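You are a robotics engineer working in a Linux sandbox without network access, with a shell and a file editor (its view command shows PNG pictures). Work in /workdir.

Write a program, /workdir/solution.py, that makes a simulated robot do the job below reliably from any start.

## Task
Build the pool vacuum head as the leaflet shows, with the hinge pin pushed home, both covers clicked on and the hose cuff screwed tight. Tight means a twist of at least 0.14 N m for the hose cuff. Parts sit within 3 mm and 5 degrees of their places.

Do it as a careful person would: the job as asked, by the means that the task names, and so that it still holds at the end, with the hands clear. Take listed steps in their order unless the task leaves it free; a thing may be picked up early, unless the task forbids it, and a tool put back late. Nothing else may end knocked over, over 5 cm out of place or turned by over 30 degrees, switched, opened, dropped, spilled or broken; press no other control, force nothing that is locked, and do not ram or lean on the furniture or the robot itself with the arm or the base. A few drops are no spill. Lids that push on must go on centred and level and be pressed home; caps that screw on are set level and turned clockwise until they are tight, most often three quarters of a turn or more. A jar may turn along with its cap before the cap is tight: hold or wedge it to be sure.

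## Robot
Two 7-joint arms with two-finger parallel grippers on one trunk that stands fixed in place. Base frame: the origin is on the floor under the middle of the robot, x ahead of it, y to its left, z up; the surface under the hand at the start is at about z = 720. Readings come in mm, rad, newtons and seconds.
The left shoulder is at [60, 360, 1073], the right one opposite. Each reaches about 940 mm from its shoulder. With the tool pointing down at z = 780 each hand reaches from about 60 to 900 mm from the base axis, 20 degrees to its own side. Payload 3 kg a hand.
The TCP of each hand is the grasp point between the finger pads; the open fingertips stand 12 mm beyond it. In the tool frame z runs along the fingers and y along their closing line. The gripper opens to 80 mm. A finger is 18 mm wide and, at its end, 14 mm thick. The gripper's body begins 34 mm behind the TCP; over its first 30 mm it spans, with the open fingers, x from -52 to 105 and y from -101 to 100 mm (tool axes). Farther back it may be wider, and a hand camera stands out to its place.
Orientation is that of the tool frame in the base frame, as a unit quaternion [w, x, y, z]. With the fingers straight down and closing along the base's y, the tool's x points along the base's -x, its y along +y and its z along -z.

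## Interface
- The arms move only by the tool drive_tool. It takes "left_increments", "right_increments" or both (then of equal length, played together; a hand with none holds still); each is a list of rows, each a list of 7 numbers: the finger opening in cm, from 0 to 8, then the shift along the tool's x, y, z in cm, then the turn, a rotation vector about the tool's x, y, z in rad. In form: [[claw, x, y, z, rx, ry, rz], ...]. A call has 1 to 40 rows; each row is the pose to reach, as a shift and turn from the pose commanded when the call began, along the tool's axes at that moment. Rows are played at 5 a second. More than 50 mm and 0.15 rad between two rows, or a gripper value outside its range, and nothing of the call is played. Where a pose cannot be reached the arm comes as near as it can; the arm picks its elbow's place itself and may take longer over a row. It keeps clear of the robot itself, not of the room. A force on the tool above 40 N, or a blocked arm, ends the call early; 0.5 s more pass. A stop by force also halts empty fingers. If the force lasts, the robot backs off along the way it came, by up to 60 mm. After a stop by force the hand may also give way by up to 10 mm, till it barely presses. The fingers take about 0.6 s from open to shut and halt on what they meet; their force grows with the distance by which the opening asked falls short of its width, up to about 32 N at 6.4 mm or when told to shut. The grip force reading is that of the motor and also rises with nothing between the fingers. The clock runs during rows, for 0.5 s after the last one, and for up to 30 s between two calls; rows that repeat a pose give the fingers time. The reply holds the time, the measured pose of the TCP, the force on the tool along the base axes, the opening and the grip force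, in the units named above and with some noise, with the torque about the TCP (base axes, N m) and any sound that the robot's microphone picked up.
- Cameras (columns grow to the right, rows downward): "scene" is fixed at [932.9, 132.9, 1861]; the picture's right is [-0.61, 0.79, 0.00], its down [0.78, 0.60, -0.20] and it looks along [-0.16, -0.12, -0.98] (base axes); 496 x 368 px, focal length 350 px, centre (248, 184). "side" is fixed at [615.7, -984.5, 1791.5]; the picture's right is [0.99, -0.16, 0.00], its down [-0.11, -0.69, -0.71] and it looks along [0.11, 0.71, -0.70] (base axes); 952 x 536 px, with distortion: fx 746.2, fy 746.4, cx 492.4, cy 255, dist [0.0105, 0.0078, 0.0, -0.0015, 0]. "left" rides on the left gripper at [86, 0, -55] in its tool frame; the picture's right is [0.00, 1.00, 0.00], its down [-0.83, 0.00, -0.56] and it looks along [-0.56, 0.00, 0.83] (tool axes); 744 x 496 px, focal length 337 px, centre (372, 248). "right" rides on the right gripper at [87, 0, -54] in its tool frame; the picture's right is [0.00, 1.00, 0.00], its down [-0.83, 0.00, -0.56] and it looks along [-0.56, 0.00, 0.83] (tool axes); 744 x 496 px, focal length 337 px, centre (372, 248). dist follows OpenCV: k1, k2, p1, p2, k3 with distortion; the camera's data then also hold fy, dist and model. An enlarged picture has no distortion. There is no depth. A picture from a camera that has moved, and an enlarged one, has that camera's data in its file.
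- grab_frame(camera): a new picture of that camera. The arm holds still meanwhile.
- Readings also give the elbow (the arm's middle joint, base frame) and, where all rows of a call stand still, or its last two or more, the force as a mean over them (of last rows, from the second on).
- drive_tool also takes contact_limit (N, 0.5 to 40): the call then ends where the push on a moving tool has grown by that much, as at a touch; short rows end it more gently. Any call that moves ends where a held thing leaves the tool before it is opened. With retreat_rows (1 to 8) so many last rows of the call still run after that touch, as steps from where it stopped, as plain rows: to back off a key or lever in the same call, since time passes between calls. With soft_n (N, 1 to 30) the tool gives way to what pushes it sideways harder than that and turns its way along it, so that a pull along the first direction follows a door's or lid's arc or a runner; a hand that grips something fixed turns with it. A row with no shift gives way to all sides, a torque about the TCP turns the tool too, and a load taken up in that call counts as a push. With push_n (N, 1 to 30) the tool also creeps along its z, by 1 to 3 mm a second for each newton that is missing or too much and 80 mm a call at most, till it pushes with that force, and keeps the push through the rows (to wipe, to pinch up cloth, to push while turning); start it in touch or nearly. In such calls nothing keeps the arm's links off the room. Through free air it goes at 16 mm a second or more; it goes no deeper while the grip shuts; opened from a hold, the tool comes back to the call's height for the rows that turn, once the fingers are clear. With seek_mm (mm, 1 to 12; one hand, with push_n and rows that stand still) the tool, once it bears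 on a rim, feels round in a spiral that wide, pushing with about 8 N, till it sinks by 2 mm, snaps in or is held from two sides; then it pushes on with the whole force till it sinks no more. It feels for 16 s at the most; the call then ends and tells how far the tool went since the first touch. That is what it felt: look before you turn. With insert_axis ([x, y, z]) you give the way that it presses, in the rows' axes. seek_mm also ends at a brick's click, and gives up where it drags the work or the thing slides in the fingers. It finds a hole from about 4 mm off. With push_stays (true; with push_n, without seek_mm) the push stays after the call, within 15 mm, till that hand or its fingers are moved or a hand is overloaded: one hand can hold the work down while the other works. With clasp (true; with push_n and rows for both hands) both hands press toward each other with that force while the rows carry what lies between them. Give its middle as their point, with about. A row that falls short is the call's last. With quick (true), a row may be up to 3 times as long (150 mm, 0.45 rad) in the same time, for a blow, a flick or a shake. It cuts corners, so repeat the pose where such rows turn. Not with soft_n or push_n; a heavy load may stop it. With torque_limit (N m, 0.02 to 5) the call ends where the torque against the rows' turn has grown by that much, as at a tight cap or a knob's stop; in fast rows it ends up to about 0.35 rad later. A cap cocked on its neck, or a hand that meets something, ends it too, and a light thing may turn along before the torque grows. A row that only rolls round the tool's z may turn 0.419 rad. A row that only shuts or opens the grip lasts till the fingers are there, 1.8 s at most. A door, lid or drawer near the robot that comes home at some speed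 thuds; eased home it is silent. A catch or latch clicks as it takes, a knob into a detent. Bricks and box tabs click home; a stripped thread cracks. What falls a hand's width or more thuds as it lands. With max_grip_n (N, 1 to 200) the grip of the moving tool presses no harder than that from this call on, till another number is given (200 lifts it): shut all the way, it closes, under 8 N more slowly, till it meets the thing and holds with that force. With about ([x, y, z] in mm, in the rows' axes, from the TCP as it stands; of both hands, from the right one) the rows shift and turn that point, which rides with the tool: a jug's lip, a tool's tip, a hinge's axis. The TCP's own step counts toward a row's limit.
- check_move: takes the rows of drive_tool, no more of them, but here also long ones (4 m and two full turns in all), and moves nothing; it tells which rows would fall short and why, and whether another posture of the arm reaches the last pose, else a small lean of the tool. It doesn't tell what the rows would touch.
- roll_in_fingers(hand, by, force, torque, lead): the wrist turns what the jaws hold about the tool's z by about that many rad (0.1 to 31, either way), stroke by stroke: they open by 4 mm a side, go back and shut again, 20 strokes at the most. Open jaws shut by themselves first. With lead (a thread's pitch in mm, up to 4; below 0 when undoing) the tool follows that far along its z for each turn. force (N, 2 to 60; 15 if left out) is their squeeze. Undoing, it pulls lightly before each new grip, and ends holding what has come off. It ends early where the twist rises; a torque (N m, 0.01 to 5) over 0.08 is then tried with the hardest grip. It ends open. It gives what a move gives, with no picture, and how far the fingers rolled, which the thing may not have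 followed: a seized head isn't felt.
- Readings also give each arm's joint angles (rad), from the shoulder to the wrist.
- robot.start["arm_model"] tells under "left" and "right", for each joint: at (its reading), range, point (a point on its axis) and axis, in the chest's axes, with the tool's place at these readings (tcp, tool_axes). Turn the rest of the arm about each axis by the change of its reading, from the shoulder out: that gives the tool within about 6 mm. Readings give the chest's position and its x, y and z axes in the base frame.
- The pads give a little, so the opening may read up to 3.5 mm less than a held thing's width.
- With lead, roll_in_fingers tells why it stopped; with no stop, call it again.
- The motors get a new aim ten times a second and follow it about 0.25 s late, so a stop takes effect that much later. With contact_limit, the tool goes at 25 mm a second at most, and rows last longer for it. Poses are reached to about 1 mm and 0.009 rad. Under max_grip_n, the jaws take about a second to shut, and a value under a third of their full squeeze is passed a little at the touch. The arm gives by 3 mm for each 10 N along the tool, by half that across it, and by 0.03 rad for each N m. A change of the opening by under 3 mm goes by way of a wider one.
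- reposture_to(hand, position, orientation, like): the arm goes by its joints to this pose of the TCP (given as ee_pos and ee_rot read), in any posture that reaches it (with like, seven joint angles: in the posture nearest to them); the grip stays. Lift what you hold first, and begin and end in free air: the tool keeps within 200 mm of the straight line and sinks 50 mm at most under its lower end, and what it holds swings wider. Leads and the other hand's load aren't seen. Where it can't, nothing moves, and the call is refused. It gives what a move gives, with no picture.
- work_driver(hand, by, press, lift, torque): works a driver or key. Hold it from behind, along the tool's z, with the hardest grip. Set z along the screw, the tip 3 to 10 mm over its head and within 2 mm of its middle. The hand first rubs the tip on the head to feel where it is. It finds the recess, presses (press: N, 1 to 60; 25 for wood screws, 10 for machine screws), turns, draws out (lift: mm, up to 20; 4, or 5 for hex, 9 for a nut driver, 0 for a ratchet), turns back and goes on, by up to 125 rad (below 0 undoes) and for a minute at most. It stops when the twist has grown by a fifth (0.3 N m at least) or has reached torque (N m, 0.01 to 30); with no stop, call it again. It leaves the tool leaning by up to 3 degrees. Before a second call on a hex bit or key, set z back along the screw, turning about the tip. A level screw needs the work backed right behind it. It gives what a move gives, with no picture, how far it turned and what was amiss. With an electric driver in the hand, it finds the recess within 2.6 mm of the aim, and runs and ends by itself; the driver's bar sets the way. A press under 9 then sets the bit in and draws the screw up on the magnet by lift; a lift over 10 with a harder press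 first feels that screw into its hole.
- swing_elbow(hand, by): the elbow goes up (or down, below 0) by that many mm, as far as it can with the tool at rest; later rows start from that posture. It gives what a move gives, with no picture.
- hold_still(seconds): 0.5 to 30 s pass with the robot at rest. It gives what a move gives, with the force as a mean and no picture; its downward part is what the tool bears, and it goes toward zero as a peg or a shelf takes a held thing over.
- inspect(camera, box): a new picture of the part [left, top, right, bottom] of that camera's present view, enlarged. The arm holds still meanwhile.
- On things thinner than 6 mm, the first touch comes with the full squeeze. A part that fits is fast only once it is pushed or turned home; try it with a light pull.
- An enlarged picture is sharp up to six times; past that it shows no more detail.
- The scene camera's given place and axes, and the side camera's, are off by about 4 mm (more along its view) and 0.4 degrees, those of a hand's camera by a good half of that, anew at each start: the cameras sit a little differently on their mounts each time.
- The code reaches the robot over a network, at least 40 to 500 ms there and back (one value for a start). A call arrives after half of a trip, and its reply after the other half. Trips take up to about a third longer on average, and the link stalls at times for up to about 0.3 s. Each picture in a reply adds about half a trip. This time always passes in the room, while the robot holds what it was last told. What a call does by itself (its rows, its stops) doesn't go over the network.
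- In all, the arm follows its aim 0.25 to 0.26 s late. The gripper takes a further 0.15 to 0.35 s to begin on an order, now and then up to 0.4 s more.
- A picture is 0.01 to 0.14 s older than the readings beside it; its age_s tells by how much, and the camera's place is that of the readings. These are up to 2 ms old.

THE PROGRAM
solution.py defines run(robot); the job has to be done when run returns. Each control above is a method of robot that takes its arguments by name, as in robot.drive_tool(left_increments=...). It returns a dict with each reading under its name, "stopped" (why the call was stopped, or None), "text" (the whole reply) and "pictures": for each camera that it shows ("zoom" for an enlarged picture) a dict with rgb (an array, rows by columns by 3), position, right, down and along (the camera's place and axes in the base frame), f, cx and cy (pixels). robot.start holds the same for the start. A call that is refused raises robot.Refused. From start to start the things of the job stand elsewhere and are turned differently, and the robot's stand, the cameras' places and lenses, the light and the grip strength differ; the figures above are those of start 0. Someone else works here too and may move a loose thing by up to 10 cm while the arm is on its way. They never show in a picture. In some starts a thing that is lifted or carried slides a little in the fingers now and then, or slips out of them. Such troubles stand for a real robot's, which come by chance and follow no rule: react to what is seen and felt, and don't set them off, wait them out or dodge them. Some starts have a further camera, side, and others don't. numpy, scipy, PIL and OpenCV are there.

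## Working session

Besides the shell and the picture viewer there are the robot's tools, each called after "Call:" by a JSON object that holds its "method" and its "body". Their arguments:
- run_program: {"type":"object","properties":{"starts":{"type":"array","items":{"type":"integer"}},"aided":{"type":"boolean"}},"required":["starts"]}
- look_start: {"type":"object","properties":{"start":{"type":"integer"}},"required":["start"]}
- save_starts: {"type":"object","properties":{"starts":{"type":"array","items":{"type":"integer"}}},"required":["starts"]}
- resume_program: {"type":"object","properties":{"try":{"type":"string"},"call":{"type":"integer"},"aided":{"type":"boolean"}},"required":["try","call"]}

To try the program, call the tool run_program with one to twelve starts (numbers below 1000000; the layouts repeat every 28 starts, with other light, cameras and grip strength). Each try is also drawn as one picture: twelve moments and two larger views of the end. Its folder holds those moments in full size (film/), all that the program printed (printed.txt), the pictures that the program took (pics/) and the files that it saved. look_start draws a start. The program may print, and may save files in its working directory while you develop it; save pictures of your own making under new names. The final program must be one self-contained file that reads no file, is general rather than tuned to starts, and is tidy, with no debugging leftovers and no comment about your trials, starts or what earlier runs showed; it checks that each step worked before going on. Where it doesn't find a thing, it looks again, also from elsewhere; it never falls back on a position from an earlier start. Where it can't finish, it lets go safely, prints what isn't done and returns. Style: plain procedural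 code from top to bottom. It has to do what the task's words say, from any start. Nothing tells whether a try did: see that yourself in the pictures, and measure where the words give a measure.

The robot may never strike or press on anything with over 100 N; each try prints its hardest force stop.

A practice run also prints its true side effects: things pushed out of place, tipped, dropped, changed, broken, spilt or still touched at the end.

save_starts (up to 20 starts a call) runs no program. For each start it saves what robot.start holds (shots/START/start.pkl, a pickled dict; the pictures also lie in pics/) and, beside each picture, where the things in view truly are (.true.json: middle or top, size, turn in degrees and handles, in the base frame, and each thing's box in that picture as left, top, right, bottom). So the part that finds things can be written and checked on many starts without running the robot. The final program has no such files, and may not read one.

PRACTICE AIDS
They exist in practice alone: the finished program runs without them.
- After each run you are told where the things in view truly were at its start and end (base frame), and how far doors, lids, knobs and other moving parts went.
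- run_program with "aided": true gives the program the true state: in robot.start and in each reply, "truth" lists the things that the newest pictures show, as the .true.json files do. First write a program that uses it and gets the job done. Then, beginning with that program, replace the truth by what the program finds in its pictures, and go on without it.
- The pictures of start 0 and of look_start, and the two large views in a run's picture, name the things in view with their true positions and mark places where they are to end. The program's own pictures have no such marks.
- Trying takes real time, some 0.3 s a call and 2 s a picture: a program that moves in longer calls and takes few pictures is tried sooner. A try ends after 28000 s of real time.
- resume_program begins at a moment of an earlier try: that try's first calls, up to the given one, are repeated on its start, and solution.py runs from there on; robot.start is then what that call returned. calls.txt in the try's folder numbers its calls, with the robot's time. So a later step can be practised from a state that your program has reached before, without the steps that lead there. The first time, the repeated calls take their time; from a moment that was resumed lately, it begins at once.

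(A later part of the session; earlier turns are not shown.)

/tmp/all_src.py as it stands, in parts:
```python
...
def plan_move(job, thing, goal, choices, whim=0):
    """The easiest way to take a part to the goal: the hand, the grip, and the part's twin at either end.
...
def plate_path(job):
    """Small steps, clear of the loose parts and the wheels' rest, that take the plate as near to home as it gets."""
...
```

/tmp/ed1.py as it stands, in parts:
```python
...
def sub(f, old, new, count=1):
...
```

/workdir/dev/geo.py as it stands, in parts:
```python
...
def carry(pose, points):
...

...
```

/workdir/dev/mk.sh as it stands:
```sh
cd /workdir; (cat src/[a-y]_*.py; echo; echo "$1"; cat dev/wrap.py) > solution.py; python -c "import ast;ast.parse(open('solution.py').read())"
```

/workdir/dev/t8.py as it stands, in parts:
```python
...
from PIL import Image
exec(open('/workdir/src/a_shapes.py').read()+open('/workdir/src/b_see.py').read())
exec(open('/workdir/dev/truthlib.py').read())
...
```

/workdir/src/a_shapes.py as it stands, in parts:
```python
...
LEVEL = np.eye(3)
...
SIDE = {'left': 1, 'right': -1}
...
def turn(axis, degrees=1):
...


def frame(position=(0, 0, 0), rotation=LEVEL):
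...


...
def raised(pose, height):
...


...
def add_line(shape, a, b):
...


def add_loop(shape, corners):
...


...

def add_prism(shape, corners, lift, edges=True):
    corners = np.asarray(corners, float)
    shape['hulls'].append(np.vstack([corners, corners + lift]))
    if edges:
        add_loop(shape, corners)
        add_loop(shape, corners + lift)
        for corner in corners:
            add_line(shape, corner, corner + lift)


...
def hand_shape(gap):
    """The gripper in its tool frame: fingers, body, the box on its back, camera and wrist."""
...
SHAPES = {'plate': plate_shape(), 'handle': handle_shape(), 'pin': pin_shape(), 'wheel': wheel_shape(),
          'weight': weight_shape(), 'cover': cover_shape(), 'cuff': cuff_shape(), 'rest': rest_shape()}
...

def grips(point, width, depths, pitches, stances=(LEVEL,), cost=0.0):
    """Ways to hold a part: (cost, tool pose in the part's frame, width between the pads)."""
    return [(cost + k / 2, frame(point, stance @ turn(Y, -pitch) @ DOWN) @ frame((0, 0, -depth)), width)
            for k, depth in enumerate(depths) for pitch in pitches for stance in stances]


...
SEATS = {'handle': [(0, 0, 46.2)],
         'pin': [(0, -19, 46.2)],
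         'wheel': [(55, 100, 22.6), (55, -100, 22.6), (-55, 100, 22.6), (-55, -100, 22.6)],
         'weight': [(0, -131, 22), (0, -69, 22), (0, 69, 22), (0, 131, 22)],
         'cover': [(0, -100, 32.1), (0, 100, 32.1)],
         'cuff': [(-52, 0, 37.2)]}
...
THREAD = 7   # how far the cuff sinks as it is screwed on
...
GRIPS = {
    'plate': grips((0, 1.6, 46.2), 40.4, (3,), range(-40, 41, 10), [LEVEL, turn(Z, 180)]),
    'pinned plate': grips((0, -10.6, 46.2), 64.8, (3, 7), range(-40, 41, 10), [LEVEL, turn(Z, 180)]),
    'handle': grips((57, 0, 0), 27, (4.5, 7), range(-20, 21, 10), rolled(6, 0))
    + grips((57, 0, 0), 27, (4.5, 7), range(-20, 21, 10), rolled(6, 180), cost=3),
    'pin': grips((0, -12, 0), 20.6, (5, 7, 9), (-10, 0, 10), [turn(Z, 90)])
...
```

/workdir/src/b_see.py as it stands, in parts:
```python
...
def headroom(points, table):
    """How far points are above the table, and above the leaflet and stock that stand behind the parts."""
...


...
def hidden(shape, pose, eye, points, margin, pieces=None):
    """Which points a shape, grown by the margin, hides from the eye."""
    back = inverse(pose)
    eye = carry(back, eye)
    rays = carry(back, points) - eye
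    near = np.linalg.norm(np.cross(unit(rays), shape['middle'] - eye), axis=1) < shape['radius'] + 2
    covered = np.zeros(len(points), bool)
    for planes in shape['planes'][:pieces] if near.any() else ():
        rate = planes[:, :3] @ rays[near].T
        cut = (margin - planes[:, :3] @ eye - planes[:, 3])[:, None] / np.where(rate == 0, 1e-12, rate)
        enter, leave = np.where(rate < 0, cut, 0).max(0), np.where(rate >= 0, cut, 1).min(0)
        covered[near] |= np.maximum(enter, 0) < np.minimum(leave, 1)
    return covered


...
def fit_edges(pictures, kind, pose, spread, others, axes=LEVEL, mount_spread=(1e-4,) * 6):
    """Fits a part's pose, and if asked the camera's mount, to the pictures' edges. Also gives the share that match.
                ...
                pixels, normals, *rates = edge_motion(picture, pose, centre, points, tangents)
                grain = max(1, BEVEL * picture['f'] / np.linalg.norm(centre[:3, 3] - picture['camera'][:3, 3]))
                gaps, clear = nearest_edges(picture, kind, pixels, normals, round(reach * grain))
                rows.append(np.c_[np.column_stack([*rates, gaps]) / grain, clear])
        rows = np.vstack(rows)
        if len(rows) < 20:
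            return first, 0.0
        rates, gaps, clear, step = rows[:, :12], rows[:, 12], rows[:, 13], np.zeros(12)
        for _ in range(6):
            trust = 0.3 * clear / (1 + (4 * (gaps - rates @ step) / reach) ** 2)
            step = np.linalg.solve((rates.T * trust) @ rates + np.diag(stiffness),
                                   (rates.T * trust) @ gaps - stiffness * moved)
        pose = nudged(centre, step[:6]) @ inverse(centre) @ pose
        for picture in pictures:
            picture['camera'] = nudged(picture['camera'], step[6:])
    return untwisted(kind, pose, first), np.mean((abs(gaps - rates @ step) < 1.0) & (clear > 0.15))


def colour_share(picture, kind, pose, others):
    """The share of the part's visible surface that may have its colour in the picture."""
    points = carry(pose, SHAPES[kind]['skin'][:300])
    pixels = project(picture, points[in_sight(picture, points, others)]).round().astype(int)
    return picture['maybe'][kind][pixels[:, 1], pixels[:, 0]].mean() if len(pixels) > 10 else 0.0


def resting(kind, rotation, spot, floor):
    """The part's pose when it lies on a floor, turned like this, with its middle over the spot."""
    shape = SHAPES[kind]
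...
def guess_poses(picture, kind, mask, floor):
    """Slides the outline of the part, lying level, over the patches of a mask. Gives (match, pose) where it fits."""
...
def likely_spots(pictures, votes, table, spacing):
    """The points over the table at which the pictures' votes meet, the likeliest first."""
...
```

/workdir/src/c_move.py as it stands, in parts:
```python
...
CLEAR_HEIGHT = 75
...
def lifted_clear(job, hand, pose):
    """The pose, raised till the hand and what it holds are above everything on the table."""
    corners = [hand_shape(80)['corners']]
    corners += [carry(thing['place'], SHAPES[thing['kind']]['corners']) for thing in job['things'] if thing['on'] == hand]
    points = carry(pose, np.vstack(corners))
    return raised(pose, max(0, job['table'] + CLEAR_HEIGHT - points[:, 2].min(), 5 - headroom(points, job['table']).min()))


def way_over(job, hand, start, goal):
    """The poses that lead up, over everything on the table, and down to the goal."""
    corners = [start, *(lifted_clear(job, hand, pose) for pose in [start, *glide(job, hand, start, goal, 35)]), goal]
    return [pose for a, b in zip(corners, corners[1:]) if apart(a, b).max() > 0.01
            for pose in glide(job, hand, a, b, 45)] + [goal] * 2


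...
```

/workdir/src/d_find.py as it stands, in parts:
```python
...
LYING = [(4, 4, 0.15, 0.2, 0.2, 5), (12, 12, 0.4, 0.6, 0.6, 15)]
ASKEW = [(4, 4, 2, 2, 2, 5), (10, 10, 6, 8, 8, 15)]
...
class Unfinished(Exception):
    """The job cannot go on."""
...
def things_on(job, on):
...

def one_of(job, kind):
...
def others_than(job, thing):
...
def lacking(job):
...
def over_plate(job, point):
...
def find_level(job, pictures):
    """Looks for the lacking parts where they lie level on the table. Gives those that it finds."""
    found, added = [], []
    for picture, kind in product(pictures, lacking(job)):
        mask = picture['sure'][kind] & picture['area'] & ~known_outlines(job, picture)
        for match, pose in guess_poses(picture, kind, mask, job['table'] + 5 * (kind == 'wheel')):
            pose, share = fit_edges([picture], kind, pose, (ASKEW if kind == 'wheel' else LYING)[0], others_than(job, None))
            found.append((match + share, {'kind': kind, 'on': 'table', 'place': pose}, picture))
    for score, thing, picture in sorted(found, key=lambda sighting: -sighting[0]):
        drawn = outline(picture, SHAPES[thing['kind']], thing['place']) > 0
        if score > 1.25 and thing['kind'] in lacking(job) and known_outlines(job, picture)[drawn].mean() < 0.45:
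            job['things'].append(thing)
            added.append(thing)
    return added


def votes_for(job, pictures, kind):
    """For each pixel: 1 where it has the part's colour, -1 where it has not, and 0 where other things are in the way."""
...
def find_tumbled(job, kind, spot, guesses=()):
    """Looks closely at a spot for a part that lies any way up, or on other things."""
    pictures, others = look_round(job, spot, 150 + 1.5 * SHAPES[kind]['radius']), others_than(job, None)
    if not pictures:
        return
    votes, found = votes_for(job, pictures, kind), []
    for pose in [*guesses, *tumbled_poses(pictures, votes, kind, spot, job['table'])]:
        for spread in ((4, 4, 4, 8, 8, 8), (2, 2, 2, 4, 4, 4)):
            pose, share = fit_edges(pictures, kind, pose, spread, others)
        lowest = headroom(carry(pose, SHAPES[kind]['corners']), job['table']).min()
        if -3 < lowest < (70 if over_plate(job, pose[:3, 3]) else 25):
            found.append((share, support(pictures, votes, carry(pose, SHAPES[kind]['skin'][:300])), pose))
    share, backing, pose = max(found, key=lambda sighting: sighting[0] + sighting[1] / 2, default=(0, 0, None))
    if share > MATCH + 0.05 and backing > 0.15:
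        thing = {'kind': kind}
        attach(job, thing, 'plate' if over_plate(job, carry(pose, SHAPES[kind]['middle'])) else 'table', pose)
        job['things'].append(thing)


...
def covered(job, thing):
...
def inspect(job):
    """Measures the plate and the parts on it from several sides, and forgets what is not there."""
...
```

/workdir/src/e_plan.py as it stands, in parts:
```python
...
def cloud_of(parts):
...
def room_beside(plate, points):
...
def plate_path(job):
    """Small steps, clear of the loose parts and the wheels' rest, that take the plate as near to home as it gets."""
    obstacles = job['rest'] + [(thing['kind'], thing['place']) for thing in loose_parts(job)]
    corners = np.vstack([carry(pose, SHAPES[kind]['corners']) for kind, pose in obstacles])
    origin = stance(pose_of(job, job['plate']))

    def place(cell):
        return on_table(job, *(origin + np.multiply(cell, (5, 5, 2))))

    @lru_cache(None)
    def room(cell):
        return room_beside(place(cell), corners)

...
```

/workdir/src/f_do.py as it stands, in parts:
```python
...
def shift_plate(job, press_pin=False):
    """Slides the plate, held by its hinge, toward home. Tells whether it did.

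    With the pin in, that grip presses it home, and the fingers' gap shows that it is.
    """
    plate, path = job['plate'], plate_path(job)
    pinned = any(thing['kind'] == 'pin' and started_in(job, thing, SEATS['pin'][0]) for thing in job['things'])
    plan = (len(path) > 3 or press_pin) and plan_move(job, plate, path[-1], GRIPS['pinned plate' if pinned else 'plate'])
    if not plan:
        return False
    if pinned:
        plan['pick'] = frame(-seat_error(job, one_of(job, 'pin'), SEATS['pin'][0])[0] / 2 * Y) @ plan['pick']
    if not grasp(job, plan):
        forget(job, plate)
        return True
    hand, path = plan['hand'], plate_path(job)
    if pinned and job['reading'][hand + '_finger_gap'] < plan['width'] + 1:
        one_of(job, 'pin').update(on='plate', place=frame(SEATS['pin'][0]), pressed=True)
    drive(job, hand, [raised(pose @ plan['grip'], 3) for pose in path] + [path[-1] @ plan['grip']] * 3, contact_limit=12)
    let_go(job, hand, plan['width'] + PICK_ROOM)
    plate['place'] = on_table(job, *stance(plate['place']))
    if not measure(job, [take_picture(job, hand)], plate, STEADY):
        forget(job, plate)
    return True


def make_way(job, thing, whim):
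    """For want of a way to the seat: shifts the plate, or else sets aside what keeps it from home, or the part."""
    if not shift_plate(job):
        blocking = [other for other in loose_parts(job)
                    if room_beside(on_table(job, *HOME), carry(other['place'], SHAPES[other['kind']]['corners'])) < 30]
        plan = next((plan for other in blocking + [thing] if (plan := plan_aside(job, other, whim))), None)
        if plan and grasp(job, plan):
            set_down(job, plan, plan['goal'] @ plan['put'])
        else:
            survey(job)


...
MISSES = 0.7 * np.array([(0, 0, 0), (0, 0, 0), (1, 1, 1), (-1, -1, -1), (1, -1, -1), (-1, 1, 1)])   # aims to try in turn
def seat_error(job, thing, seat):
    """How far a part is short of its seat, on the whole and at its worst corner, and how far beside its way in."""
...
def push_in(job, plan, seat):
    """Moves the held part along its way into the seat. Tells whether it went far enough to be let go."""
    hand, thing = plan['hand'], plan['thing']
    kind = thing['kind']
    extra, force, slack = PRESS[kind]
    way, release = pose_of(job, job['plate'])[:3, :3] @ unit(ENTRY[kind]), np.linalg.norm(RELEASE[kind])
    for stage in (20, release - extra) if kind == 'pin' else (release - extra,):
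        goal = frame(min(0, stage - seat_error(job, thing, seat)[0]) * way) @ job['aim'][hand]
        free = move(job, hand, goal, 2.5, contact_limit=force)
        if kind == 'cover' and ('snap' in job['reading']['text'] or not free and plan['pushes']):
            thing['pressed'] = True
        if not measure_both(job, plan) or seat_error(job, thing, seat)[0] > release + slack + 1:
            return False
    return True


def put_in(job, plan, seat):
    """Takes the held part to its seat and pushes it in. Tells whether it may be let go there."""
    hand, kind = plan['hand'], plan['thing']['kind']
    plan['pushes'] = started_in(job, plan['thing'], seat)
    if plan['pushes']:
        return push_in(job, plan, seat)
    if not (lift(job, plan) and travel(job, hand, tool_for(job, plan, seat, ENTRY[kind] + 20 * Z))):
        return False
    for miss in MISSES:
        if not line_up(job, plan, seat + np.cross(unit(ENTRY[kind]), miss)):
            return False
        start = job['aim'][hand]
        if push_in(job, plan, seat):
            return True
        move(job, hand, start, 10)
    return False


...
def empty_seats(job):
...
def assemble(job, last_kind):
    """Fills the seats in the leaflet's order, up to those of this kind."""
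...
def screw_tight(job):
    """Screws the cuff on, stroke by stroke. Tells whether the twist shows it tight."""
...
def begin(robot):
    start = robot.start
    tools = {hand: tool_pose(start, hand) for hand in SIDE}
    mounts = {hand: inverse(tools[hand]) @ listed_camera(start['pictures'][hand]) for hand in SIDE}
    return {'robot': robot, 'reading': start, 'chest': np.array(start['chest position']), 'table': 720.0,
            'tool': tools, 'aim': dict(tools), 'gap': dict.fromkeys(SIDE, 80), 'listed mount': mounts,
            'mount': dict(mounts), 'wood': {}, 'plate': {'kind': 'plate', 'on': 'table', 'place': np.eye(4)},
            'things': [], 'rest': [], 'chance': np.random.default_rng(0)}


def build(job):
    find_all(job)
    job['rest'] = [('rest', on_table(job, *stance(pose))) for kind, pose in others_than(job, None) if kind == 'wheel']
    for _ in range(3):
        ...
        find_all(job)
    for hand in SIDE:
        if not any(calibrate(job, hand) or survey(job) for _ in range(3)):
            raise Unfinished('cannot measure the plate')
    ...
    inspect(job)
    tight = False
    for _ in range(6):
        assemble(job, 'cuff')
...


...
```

```bash
cd /workdir; cp /tmp/ed1.py dev/ed.py; cat > /tmp/e.py <<'E'
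exec(open('/workdir/dev/ed.py').read())
sub('d_find.py', """        lowest = headroom(carry(pose, SHAPES[kind]['corners']), job['table']).min()
        if -3 < lowest < (70 if over_plate(job, pose[:3, 3]) else 25):
""", """        middle = carry(pose, SHAPES[kind]['middle'])
        lowest = carry(pose, SHAPES[kind]['corners'])[:, 2].min() - job['table']
        if -3 < lowest < (70 if over_plate(job, middle) else 25) and headroom(middle, job['table']) > 0:
""")
sub('f_do.py', """    for stage in (20, release - extra) if kind == 'pin' else (release - extra,):
""", """    for stage in (29, 20, release - extra) if kind == 'pin' else (release - extra,):
""")
sub('f_do.py', """seat_error(job, thing, seat)[0] > release + slack + 1:""", """seat_error(job, thing, seat)[0] > max(stage + 2.5, release + slack + 1):""")
sub('f_do.py', """    for miss in MISSES:
""", """    for miss in MISSES[:2] if kind == 'pin' else MISSES:
""")
sub('e_plan.py', """    corners = np.vstack([carry(pose, SHAPES[kind]['corners']) for kind, pose in obstacles])
""", """    edges = np.vstack([carry(pose, np.vstack([SHAPES[kind]['corners'], SHAPES[kind]['points'][::6]]))
                       for kind, pose in obstacles])
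""")
sub('e_plan.py', "room_beside(place(cell), corners)", "room_beside(place(cell), edges)")
sub('f_do.py', """carry(other['place'], SHAPES[other['kind']]['corners'])) < 30]""", """cloud_of([(other['kind'], other['place'])])) < 30]""")
E
python /tmp/e.py; cat dev/plan_all.py; time python dev/plan_all.py 2>&1 | tail -32 | cut -c1-200
```

```text
exec(open('/workdir/dev/env.py').read())
# planner over the 28 true layouts
for s in (map(int,sys.argv[1:]) if sys.argv[1:] else range(28)):
    st=pickle.load(open(f'shots/{s}/start.pkl','rb')); job=begin(Fake(st)); t0=time.time()
    for k,T in start_truth(s):
        th=job['plate'] if k=='plate' else {'kind':k}
        th.update(on='table',place=T); job['things'].append(th)
    if lacking(job): print(s,'lacking',lacking(job)); continue
    job['rest'] = [('rest', on_table(job, *stance(pose))) for kind, pose in others_than(job, None) if kind == 'wheel']
    out=[]
    def shift(key,force=False):
        path=plate_path(job); p=(len(path)>3 or force) and plan_move(job,job['plate'],path[-1],GRIPS[key])
        out.append('P%s%s'%(stance(path[-1]).round().astype(int).tolist(),p and '%s%.0f'%(p['hand'][0],p['cost'])))
        if p: job['plate']['place']=path[-1]
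        return bool(p)
    shift('plate')
    for kind,seats in SEATS.items():
        out.append('|'+kind[:2])
        for seat in seats:
            for attempt in range(6):
                spare=[t for t in job['things'] if t['kind']==kind and t['on']=='table']
                goal=job['plate']['place']@frame(seat+RELEASE[kind])
                plans=[p for t in spare if (p:=plan_move(job,t,goal,GRIPS[kind]))]
                if plans: break
                if not shift('plate' if kind in('handle','pin') else 'pinned plate'):
                    blocking = [other for other in loose_parts(job) if room_beside(on_table(job, *HOME), carry(other['place'], SHAPES[other['kind']]['corners'])) < 30]
                    p = next((p for other in blocking + spare[:1] if (p := plan_aside(job, other, 0))), None)
                    out.append('ASIDE:%s'%(p and p['thing']['kind']))
                    if not p: break
                    p['thing']['place']=p['goal']
            if not plans: out.append('NONE'); spare[0].update(on='plate',place=frame(seat)); continue
            p=min(plans,key=lambda p:p['cost']); p['thing'].update(on='plate',place=frame(seat)); out.append('%s%.0f'%(p['hand'][0],p['cost']))
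        if kind=='pin': shift('pinned plate',True)
    print(s,' '.join(out),'%.0fs'%(time.time()-t0),flush=True)
0 P[666, 42, 7]l2 |ha r5 |pi r4 P[661, -8, -1]r1 |wh r7 r6 r7 r7 |we l5 l6 l3 l4 |co l1 l4 |cu r0 9s
1 P[659, 9, 3]l2 |ha r1 |pi r6 P[659, -11, -1]r1 |wh r7 r7 r8 r9 |we l5 l6 l3 l3 |co l1 P[659, -11, -1]False ASIDE:cover l1 |cu r0 8s
2 P[673, 43, 9]l2 |ha r5 |pi r4 P[658, -12, -5]r1 |wh r7 r6 r6 r6 |we l4 l6 l3 l4 |co l1 l1 |cu r0 13s
3 P[661, 31, 5]l1 |ha r1 |pi r4 P[661, -9, -1]r1 |wh r7 r6 r7 r7 |we l5 l6 l3 l3 |co l1 l6 |cu r0 10s
4 P[663, 11, 6]l1 |ha r3 |pi r5 P[658, -9, 0]r1 |wh r7 r6 r7 r6 |we l5 l6 l3 l3 |co l1 l4 |cu r0 8s
5 P[667, 39, -6]l1 |ha r2 |pi r4 P[662, -11, 0]l1 |wh r7 r6 r7 r6 |we l6 l6 l3 l3 |co l1 l1 |cu r0 8s
6 P[656, 59, 1]l1 |ha r5 |pi r6 P[661, -11, -1]l1 |wh r8 r8 r10 r16 |we l6 l6 l3 l3 |co l1 l1 |cu r0 9s
7 P[664, 20, 6]l2 |ha r2 |pi r8 P[659, -10, 0]r1 |wh r7 r6 r7 r6 |we l5 l6 l4 l3 |co l1 l1 |cu r0 9s
8 P[723, 37, -19]l1 |ha l3 |pi r6 P[658, -13, -1]l1 |wh r7 r6 r7 r6 |we l5 l6 l3 l3 |co l1 l1 |cu r0 12s
9 P[663, 18, -2]l1 |ha r6 |pi r7 P[658, -7, 0]l1 |wh r7 r6 r7 r7 |we l5 l6 l3 l3 |co l2 l2 |cu r0 8s
10 P[752, 67, -10]l2 |ha P[752, 67, -10]False ASIDE:handle P[662, 12, 4]l1 r1 |pi r4 P[662, 12, 4]r1 |wh r8 r6 r6 r6 |we l5 l6 l3 l4 |co l1 l1 |cu r0 22s
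11 P[672, 51, -7]l2 |ha l3 |pi r6 P[662, -9, -1]l1 |wh r8 r7 r7 r8 |we l5 l6 l6 l3 |co l1 l2 |cu r0 8s
12 P[654, 50, 2]l1 |ha r2 |pi r4 P[659, 0, 4]r1 |wh r7 r6 r7 r8 |we l5 l6 l3 l3 |co l1 l2 |cu r0 11s
13 P[659, -2, 1]l3 |ha r5 |pi r4 P[659, -7, -1]r1 |wh r8 r7 r9 r11 |we l5 l6 l3 l3 |co l1 l2 |cu r0 9s
14 P[721, 60, -39]l2 |ha l10 |pi r5 P[656, -10, -3]l1 |wh r7 r6 r7 r7 |we l4 l6 l3 l3 |co l1 l2 |cu r0 13s
15 P[662, 35, -6]l1 |ha r2 |pi r6 P[662, -10, 0]l1 |wh r8 r7 r7 r7 |we l6 l6 l3 l3 |co l1 l1 |cu r0 10s
16 P[666, 30, 7]l1 |ha r2 |pi r4 P[661, -10, 1]r1 |wh r8 r8 r10 P[661, -10, 1]False ASIDE:wheel r6 |we l5 l6 l3 l3 |co l1 l1 |cu r0 9s
17 P[659, 31, 0]l3 |ha r2 |pi r5 P[659, -9, 0]l1 |wh r7 r6 r7 r7 |we l5 l6 l3 l4 |co l1 l2 |cu r0 9s
18 P[665, 14, -4]l1 |ha r2 |pi r7 P[660, -6, 0]l1 |wh r7 r6 r7 r7 |we l5 l6 l3 l3 |co l2 l3 |cu r0 9s
19 P[730, 10, -17]l2 |ha r5 |pi r4 P[665, -40, 3]l1 |wh r7 r6 r7 r8 |we r4 l6 l3 l3 |co l2 l1 |cu r0 11s
20 P[670, 28, -4]l3 |ha r2 |pi r6 P[660, -7, 0]l1 |wh r7 r6 r7 r7 |we l5 l6 l3 l4 |co l1 l3 |cu r0 10s
21 P[666, 33, -3]l2 |ha r2 |pi r5 P[661, -7, 1]l1 |wh r7 r6 r7 r7 |we l5 l6 l6 l3 |co l1 P[661, -7, 1]False ASIDE:cover l1 |cu r0 9s
22 P[662, 20, 6]r2 |ha r4 |pi r6 P[657, -10, 0]r1 |wh r7 r6 r7 r6 |we l5 l6 l3 l3 |co l3 l3 |cu r0 8s
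23 P[666, 48, -2]l2 |ha r3 |pi r8 P[661, -7, 0]l1 |wh r7 r6 r7 r7 |we l5 l6 l3 l3 |co l1 l3 |cu r0 9s
24 P[668, 46, -7]l2 |ha r6 |pi r4 P[658, -9, -1]l1 |wh r7 r7 r7 r7 |we l5 l6 l3 l4 |co l1 l2 |cu r0 9s
25 P[655, 20, -4]l1 |ha r2 |pi r6 P[655, -10, -4]l1 |wh r7 r6 r6 r6 |we l4 l6 l3 l3 |co l1 l1 |cu r0 11s
26 P[759, 50, -9]l1 |ha l13 |pi r6 P[759, 50, -9]l1 |wh P[759, 50, -9]False ASIDE:weight P[659, -10, 1]l1 r7 r6 r7 r6 |we l5 l6 l3 l3 |co l1 l1 |cu r0 16s
27 P[659, 49, 5]l2 |ha r5 |pi r5 P[659, -11, 1]r1 |wh r7 r6 r6 r7 |we l6 l6 l4 l4 |co l2 l5 |cu r0 10s
real	4m48.246s
user	4m46.970s
sys	0m0.308s
```

```bash
cd /workdir; cat src/[a-y]_*.py > /tmp/final.py; awk 'length>120{print FILENAME": "FNR": "length": "$0}' src/*.py; python - <<'E'
import ast,re
s=open('/tmp/final.py').read(); t=ast.parse(s)
names=[]
for n in t.body:
    if isinstance(n,(ast.FunctionDef,ast.ClassDef)): names.append(n.name)
    elif isinstance(n,ast.Assign):
        for x in n.targets: names+= [y.id for y in ast.walk(x) if isinstance(y,ast.Name)]
    elif isinstance(n,(ast.Import,ast.ImportFrom)): names+=[a.asname or a.name for a in n.names]
print([n for n in names if len(re.findall(r'\b'+n+r'\b',s))<2])
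for f in ast.walk(t):
    if isinstance(f,ast.FunctionDef):
        st={n.id for n in ast.walk(f) if isinstance(n,ast.Name) and isinstance(n.ctx,ast.Store)}|{a.arg for a in f.args.args}
        ld={n.id for n in ast.walk(f) if isinstance(n,ast.Name) and isinstance(n.ctx,ast.Load)}
        if st-ld-{'_'}: print(f.name,st-ld-{'_'})
        if st&set(names): print('shadow',f.name,st&set(names))
E
```

```text
src/c_move.py: 77: 122:     corners += [carry(thing['place'], SHAPES[thing['kind']]['corners']) for thing in job['things'] if thing['on'] == hand]
src/c_move.py: 79: 123:     return raised(pose, max(0, job['table'] + CLEAR_HEIGHT - points[:, 2].min(), 5 - headroom(points, job['table']).min()))
src/d_find.py: 137: 124:             pose, share = fit_edges([picture], kind, pose, (ASKEW if kind == 'wheel' else LYING)[0], others_than(job, None))
src/d_find.py: 148: 121:     """For each pixel: 1 where it has the part's colour, -1 where it has not, and 0 where other things are in the way."""
src/d_find.py: 226: 122:             for spot in likely_spots(pictures, votes_for(job, pictures, kind), job['table'], SHAPES[kind]['radius'] + 20):
src/f_do.py: 93: 121:     plan = (len(path) > 3 or press_pin) and plan_move(job, plate, path[-1], GRIPS['pinned plate' if pinned else 'plate'])
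src/f_do.py: 104: 121:     drive(job, hand, [raised(pose @ plan['grip'], 3) for pose in path] + [path[-1] @ plan['grip']] * 3, contact_limit=12)
src/f_do.py: 126: 121: MISSES = 0.7 * np.array([(0, 0, 0), (0, 0, 0), (1, 1, 1), (-1, -1, -1), (1, -1, -1), (-1, 1, 1)])   # aims to try in turn
['run']
shadow add_prism {'lift'}
shadow grips {'stance'}
shadow hidden {'covered', 'leave'}
```

```bash
cd /workdir; cat > /tmp/e.py <<'E'
exec(open('/workdir/dev/ed.py').read())
cut('c_move.py', "    corners = [hand_shape(80)['corners']]", "\n\ndef way_over", """    held = [carry(thing['place'], SHAPES[thing['kind']]['corners']) for thing in things_on(job, hand)]
    points, table = carry(pose, np.vstack([hand_shape(80)['corners'], *held])), job['table']
    return raised(pose, max(0, table + CLEAR_HEIGHT - points[:, 2].min(), 5 - headroom(points, table).min()))
""")
sub('d_find.py', """        for match, pose in guess_poses(picture, kind, mask, job['table'] + 5 * (kind == 'wheel')):
            pose, share = fit_edges([picture], kind, pose, (ASKEW if kind == 'wheel' else LYING)[0], others_than(job, None))
""", """        floor, spread = (job['table'] + 5, ASKEW[0]) if kind == 'wheel' else (job['table'], LYING[0])
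        for match, pose in guess_poses(picture, kind, mask, floor):
            pose, share = fit_edges([picture], kind, pose, spread, others_than(job, None))
""")
sub('d_find.py', "For each pixel: 1 where it has the part's colour, -1 where it has not, and 0 where other things are in the way.", "For each pixel: 1 if it has the part's colour, -1 if it has not, and 0 if other things are in the way.")
sub('d_find.py', """            for spot in likely_spots(pictures, votes_for(job, pictures, kind), job['table'], SHAPES[kind]['radius'] + 20):
""", """            votes = votes_for(job, pictures, kind)
            for spot in likely_spots(pictures, votes, job['table'], SHAPES[kind]['radius'] + 20):
""")
sub('f_do.py', """    plan = (len(path) > 3 or press_pin) and plan_move(job, plate, path[-1], GRIPS['pinned plate' if pinned else 'plate'])
""", """    choices = GRIPS['pinned plate' if pinned else 'plate']
    plan = (len(path) > 3 or press_pin) and plan_move(job, plate, path[-1], choices)
""")
sub('f_do.py', """    hand, path = plan['hand'], plate_path(job)
""", """    hand, path = plan['hand'], [pose @ plan['grip'] for pose in plate_path(job)]
""")
sub('f_do.py', """[raised(pose @ plan['grip'], 3) for pose in path] + [path[-1] @ plan['grip']] * 3""", """[raised(pose, 3) for pose in path] + path[-1:] * 3""")
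sub('f_do.py', """MISSES = 0.7 * np.array([(0, 0, 0), (0, 0, 0), (1, 1, 1), (-1, -1, -1), (1, -1, -1), (-1, 1, 1)])   # aims to try in turn
""", """# Aims beside the seat, tried in turn. The pin gets the first two only: it shows too little of how it lies in the hand.
MISSES = 0.7 * np.array([(0, 0, 0), (0, 0, 0), (1, 1, 1), (-1, -1, -1), (1, -1, -1), (-1, 1, 1)])
""")
sub('a_shapes.py', """def add_prism(shape, corners, lift, edges=True):
    corners = np.asarray(corners, float)
    shape['hulls'].append(np.vstack([corners, corners + lift]))
    if edges:
        add_loop(shape, corners)
        add_loop(shape, corners + lift)
        for corner in corners:
            add_line(shape, corner, corner + lift)
""", """def add_prism(shape, corners, sweep, edges=True):
    corners = np.asarray(corners, float)
    shape['hulls'].append(np.vstack([corners, corners + sweep]))
    if edges:
        add_loop(shape, corners)
        add_loop(shape, corners + sweep)
        for corner in corners:
            add_line(shape, corner, corner + sweep)
""")
sub('a_shapes.py', """stances=(LEVEL,), cost""", """bearings=(LEVEL,), cost""")
sub('a_shapes.py', """frame(point, stance @ turn""", """frame(point, bearing @ turn""")
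sub('a_shapes.py', """for stance in stances]""", """for bearing in bearings]""")
sub('b_see.py', """    covered = np.zeros(len(points), bool)""", """    behind = np.zeros(len(points), bool)""")
sub('b_see.py', """        enter, leave = np.where(rate < 0, cut, 0).max(0), np.where(rate >= 0, cut, 1).min(0)
        covered[near] |= np.maximum(enter, 0) < np.minimum(leave, 1)
    return covered""", """        way_in, way_out = np.where(rate < 0, cut, 0).max(0), np.where(rate >= 0, cut, 1).min(0)
        behind[near] |= np.maximum(way_in, 0) < np.minimum(way_out, 1)
    return behind""")
cut('f_do.py', "    tight = False\n    for _ in range(6):", "        for hand in SIDE:\n            if job['gap'][hand] == 0", """    for _ in range(6):
        assemble(job, 'cuff')
        job['tight'] = job['tight'] or screw_tight(job)
        inspect(job)
        if not lacking(job) and not empty_seats(job):
            job['tight'] = job['tight'] and seat_error(job, one_of(job, 'cuff'), SEATS['cuff'][0])[0] < -THREAD / 2
            if job['tight']:
                return
    raise Unfinished('the last look does not show the head finished')


def run(robot):
    job = begin(robot)
    try:
        build(job)
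    except (Unfinished, robot.Refused) as reason:
        left = [f'fit a {kind}' for kind, _ in empty_seats(job)] + ([] if job['tight'] else ['tighten the cuff'])
        print(f'Not done: {reason}. Left to do: {", ".join(left)}.')
""")
sub('f_do.py', """'things': [], 'rest': [], 'chance'""", """'things': [], 'rest': [], 'tight': False, 'chance'""")
E
python /tmp/e.py; awk 'length>120{print FILENAME": "FNR": "length": "$0}' src/*.py; tail -n 45 src/f_do.py; sh dev/mk.sh
```

```text
    tools = {hand: tool_pose(start, hand) for hand in SIDE}
    mounts = {hand: inverse(tools[hand]) @ listed_camera(start['pictures'][hand]) for hand in SIDE}
    return {'robot': robot, 'reading': start, 'chest': np.array(start['chest position']), 'table': 720.0,
            'tool': tools, 'aim': dict(tools), 'gap': dict.fromkeys(SIDE, 80), 'listed mount': mounts,
            'mount': dict(mounts), 'wood': {}, 'plate': {'kind': 'plate', 'on': 'table', 'place': np.eye(4)},
            'things': [], 'rest': [], 'tight': False, 'chance': np.random.default_rng(0)}


def build(job):
    find_all(job)
    job['rest'] = [('rest', on_table(job, *stance(pose))) for kind, pose in others_than(job, None) if kind == 'wheel']
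    for _ in range(3):
        shift_plate(job)
        if not lacking(job):
            break
        find_all(job)
    for hand in SIDE:
        if not any(calibrate(job, hand) or survey(job) for _ in range(3)):
            raise Unfinished('cannot measure the plate')
    assemble(job, 'weight')
    inspect(job)
    for _ in range(6):
        assemble(job, 'cuff')
        job['tight'] = job['tight'] or screw_tight(job)
        inspect(job)
        if not lacking(job) and not empty_seats(job):
            job['tight'] = job['tight'] and seat_error(job, one_of(job, 'cuff'), SEATS['cuff'][0])[0] < -THREAD / 2
            if job['tight']:
                return
    raise Unfinished('the last look does not show the head finished')


def run(robot):
    job = begin(robot)
    try:
        build(job)
    except (Unfinished, robot.Refused) as reason:
        left = [f'fit a {kind}' for kind, _ in empty_seats(job)] + ([] if job['tight'] else ['tighten the cuff'])
        print(f'Not done: {reason}. Left to do: {", ".join(left)}.')
        for hand in SIDE:
            if job['gap'][hand] == 0:
                lower(job, hand)
                let_go(job, hand, job['reading'][hand + '_finger_gap'] + PICK_ROOM)
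    for hand in SIDE:
        park(job, hand)
```

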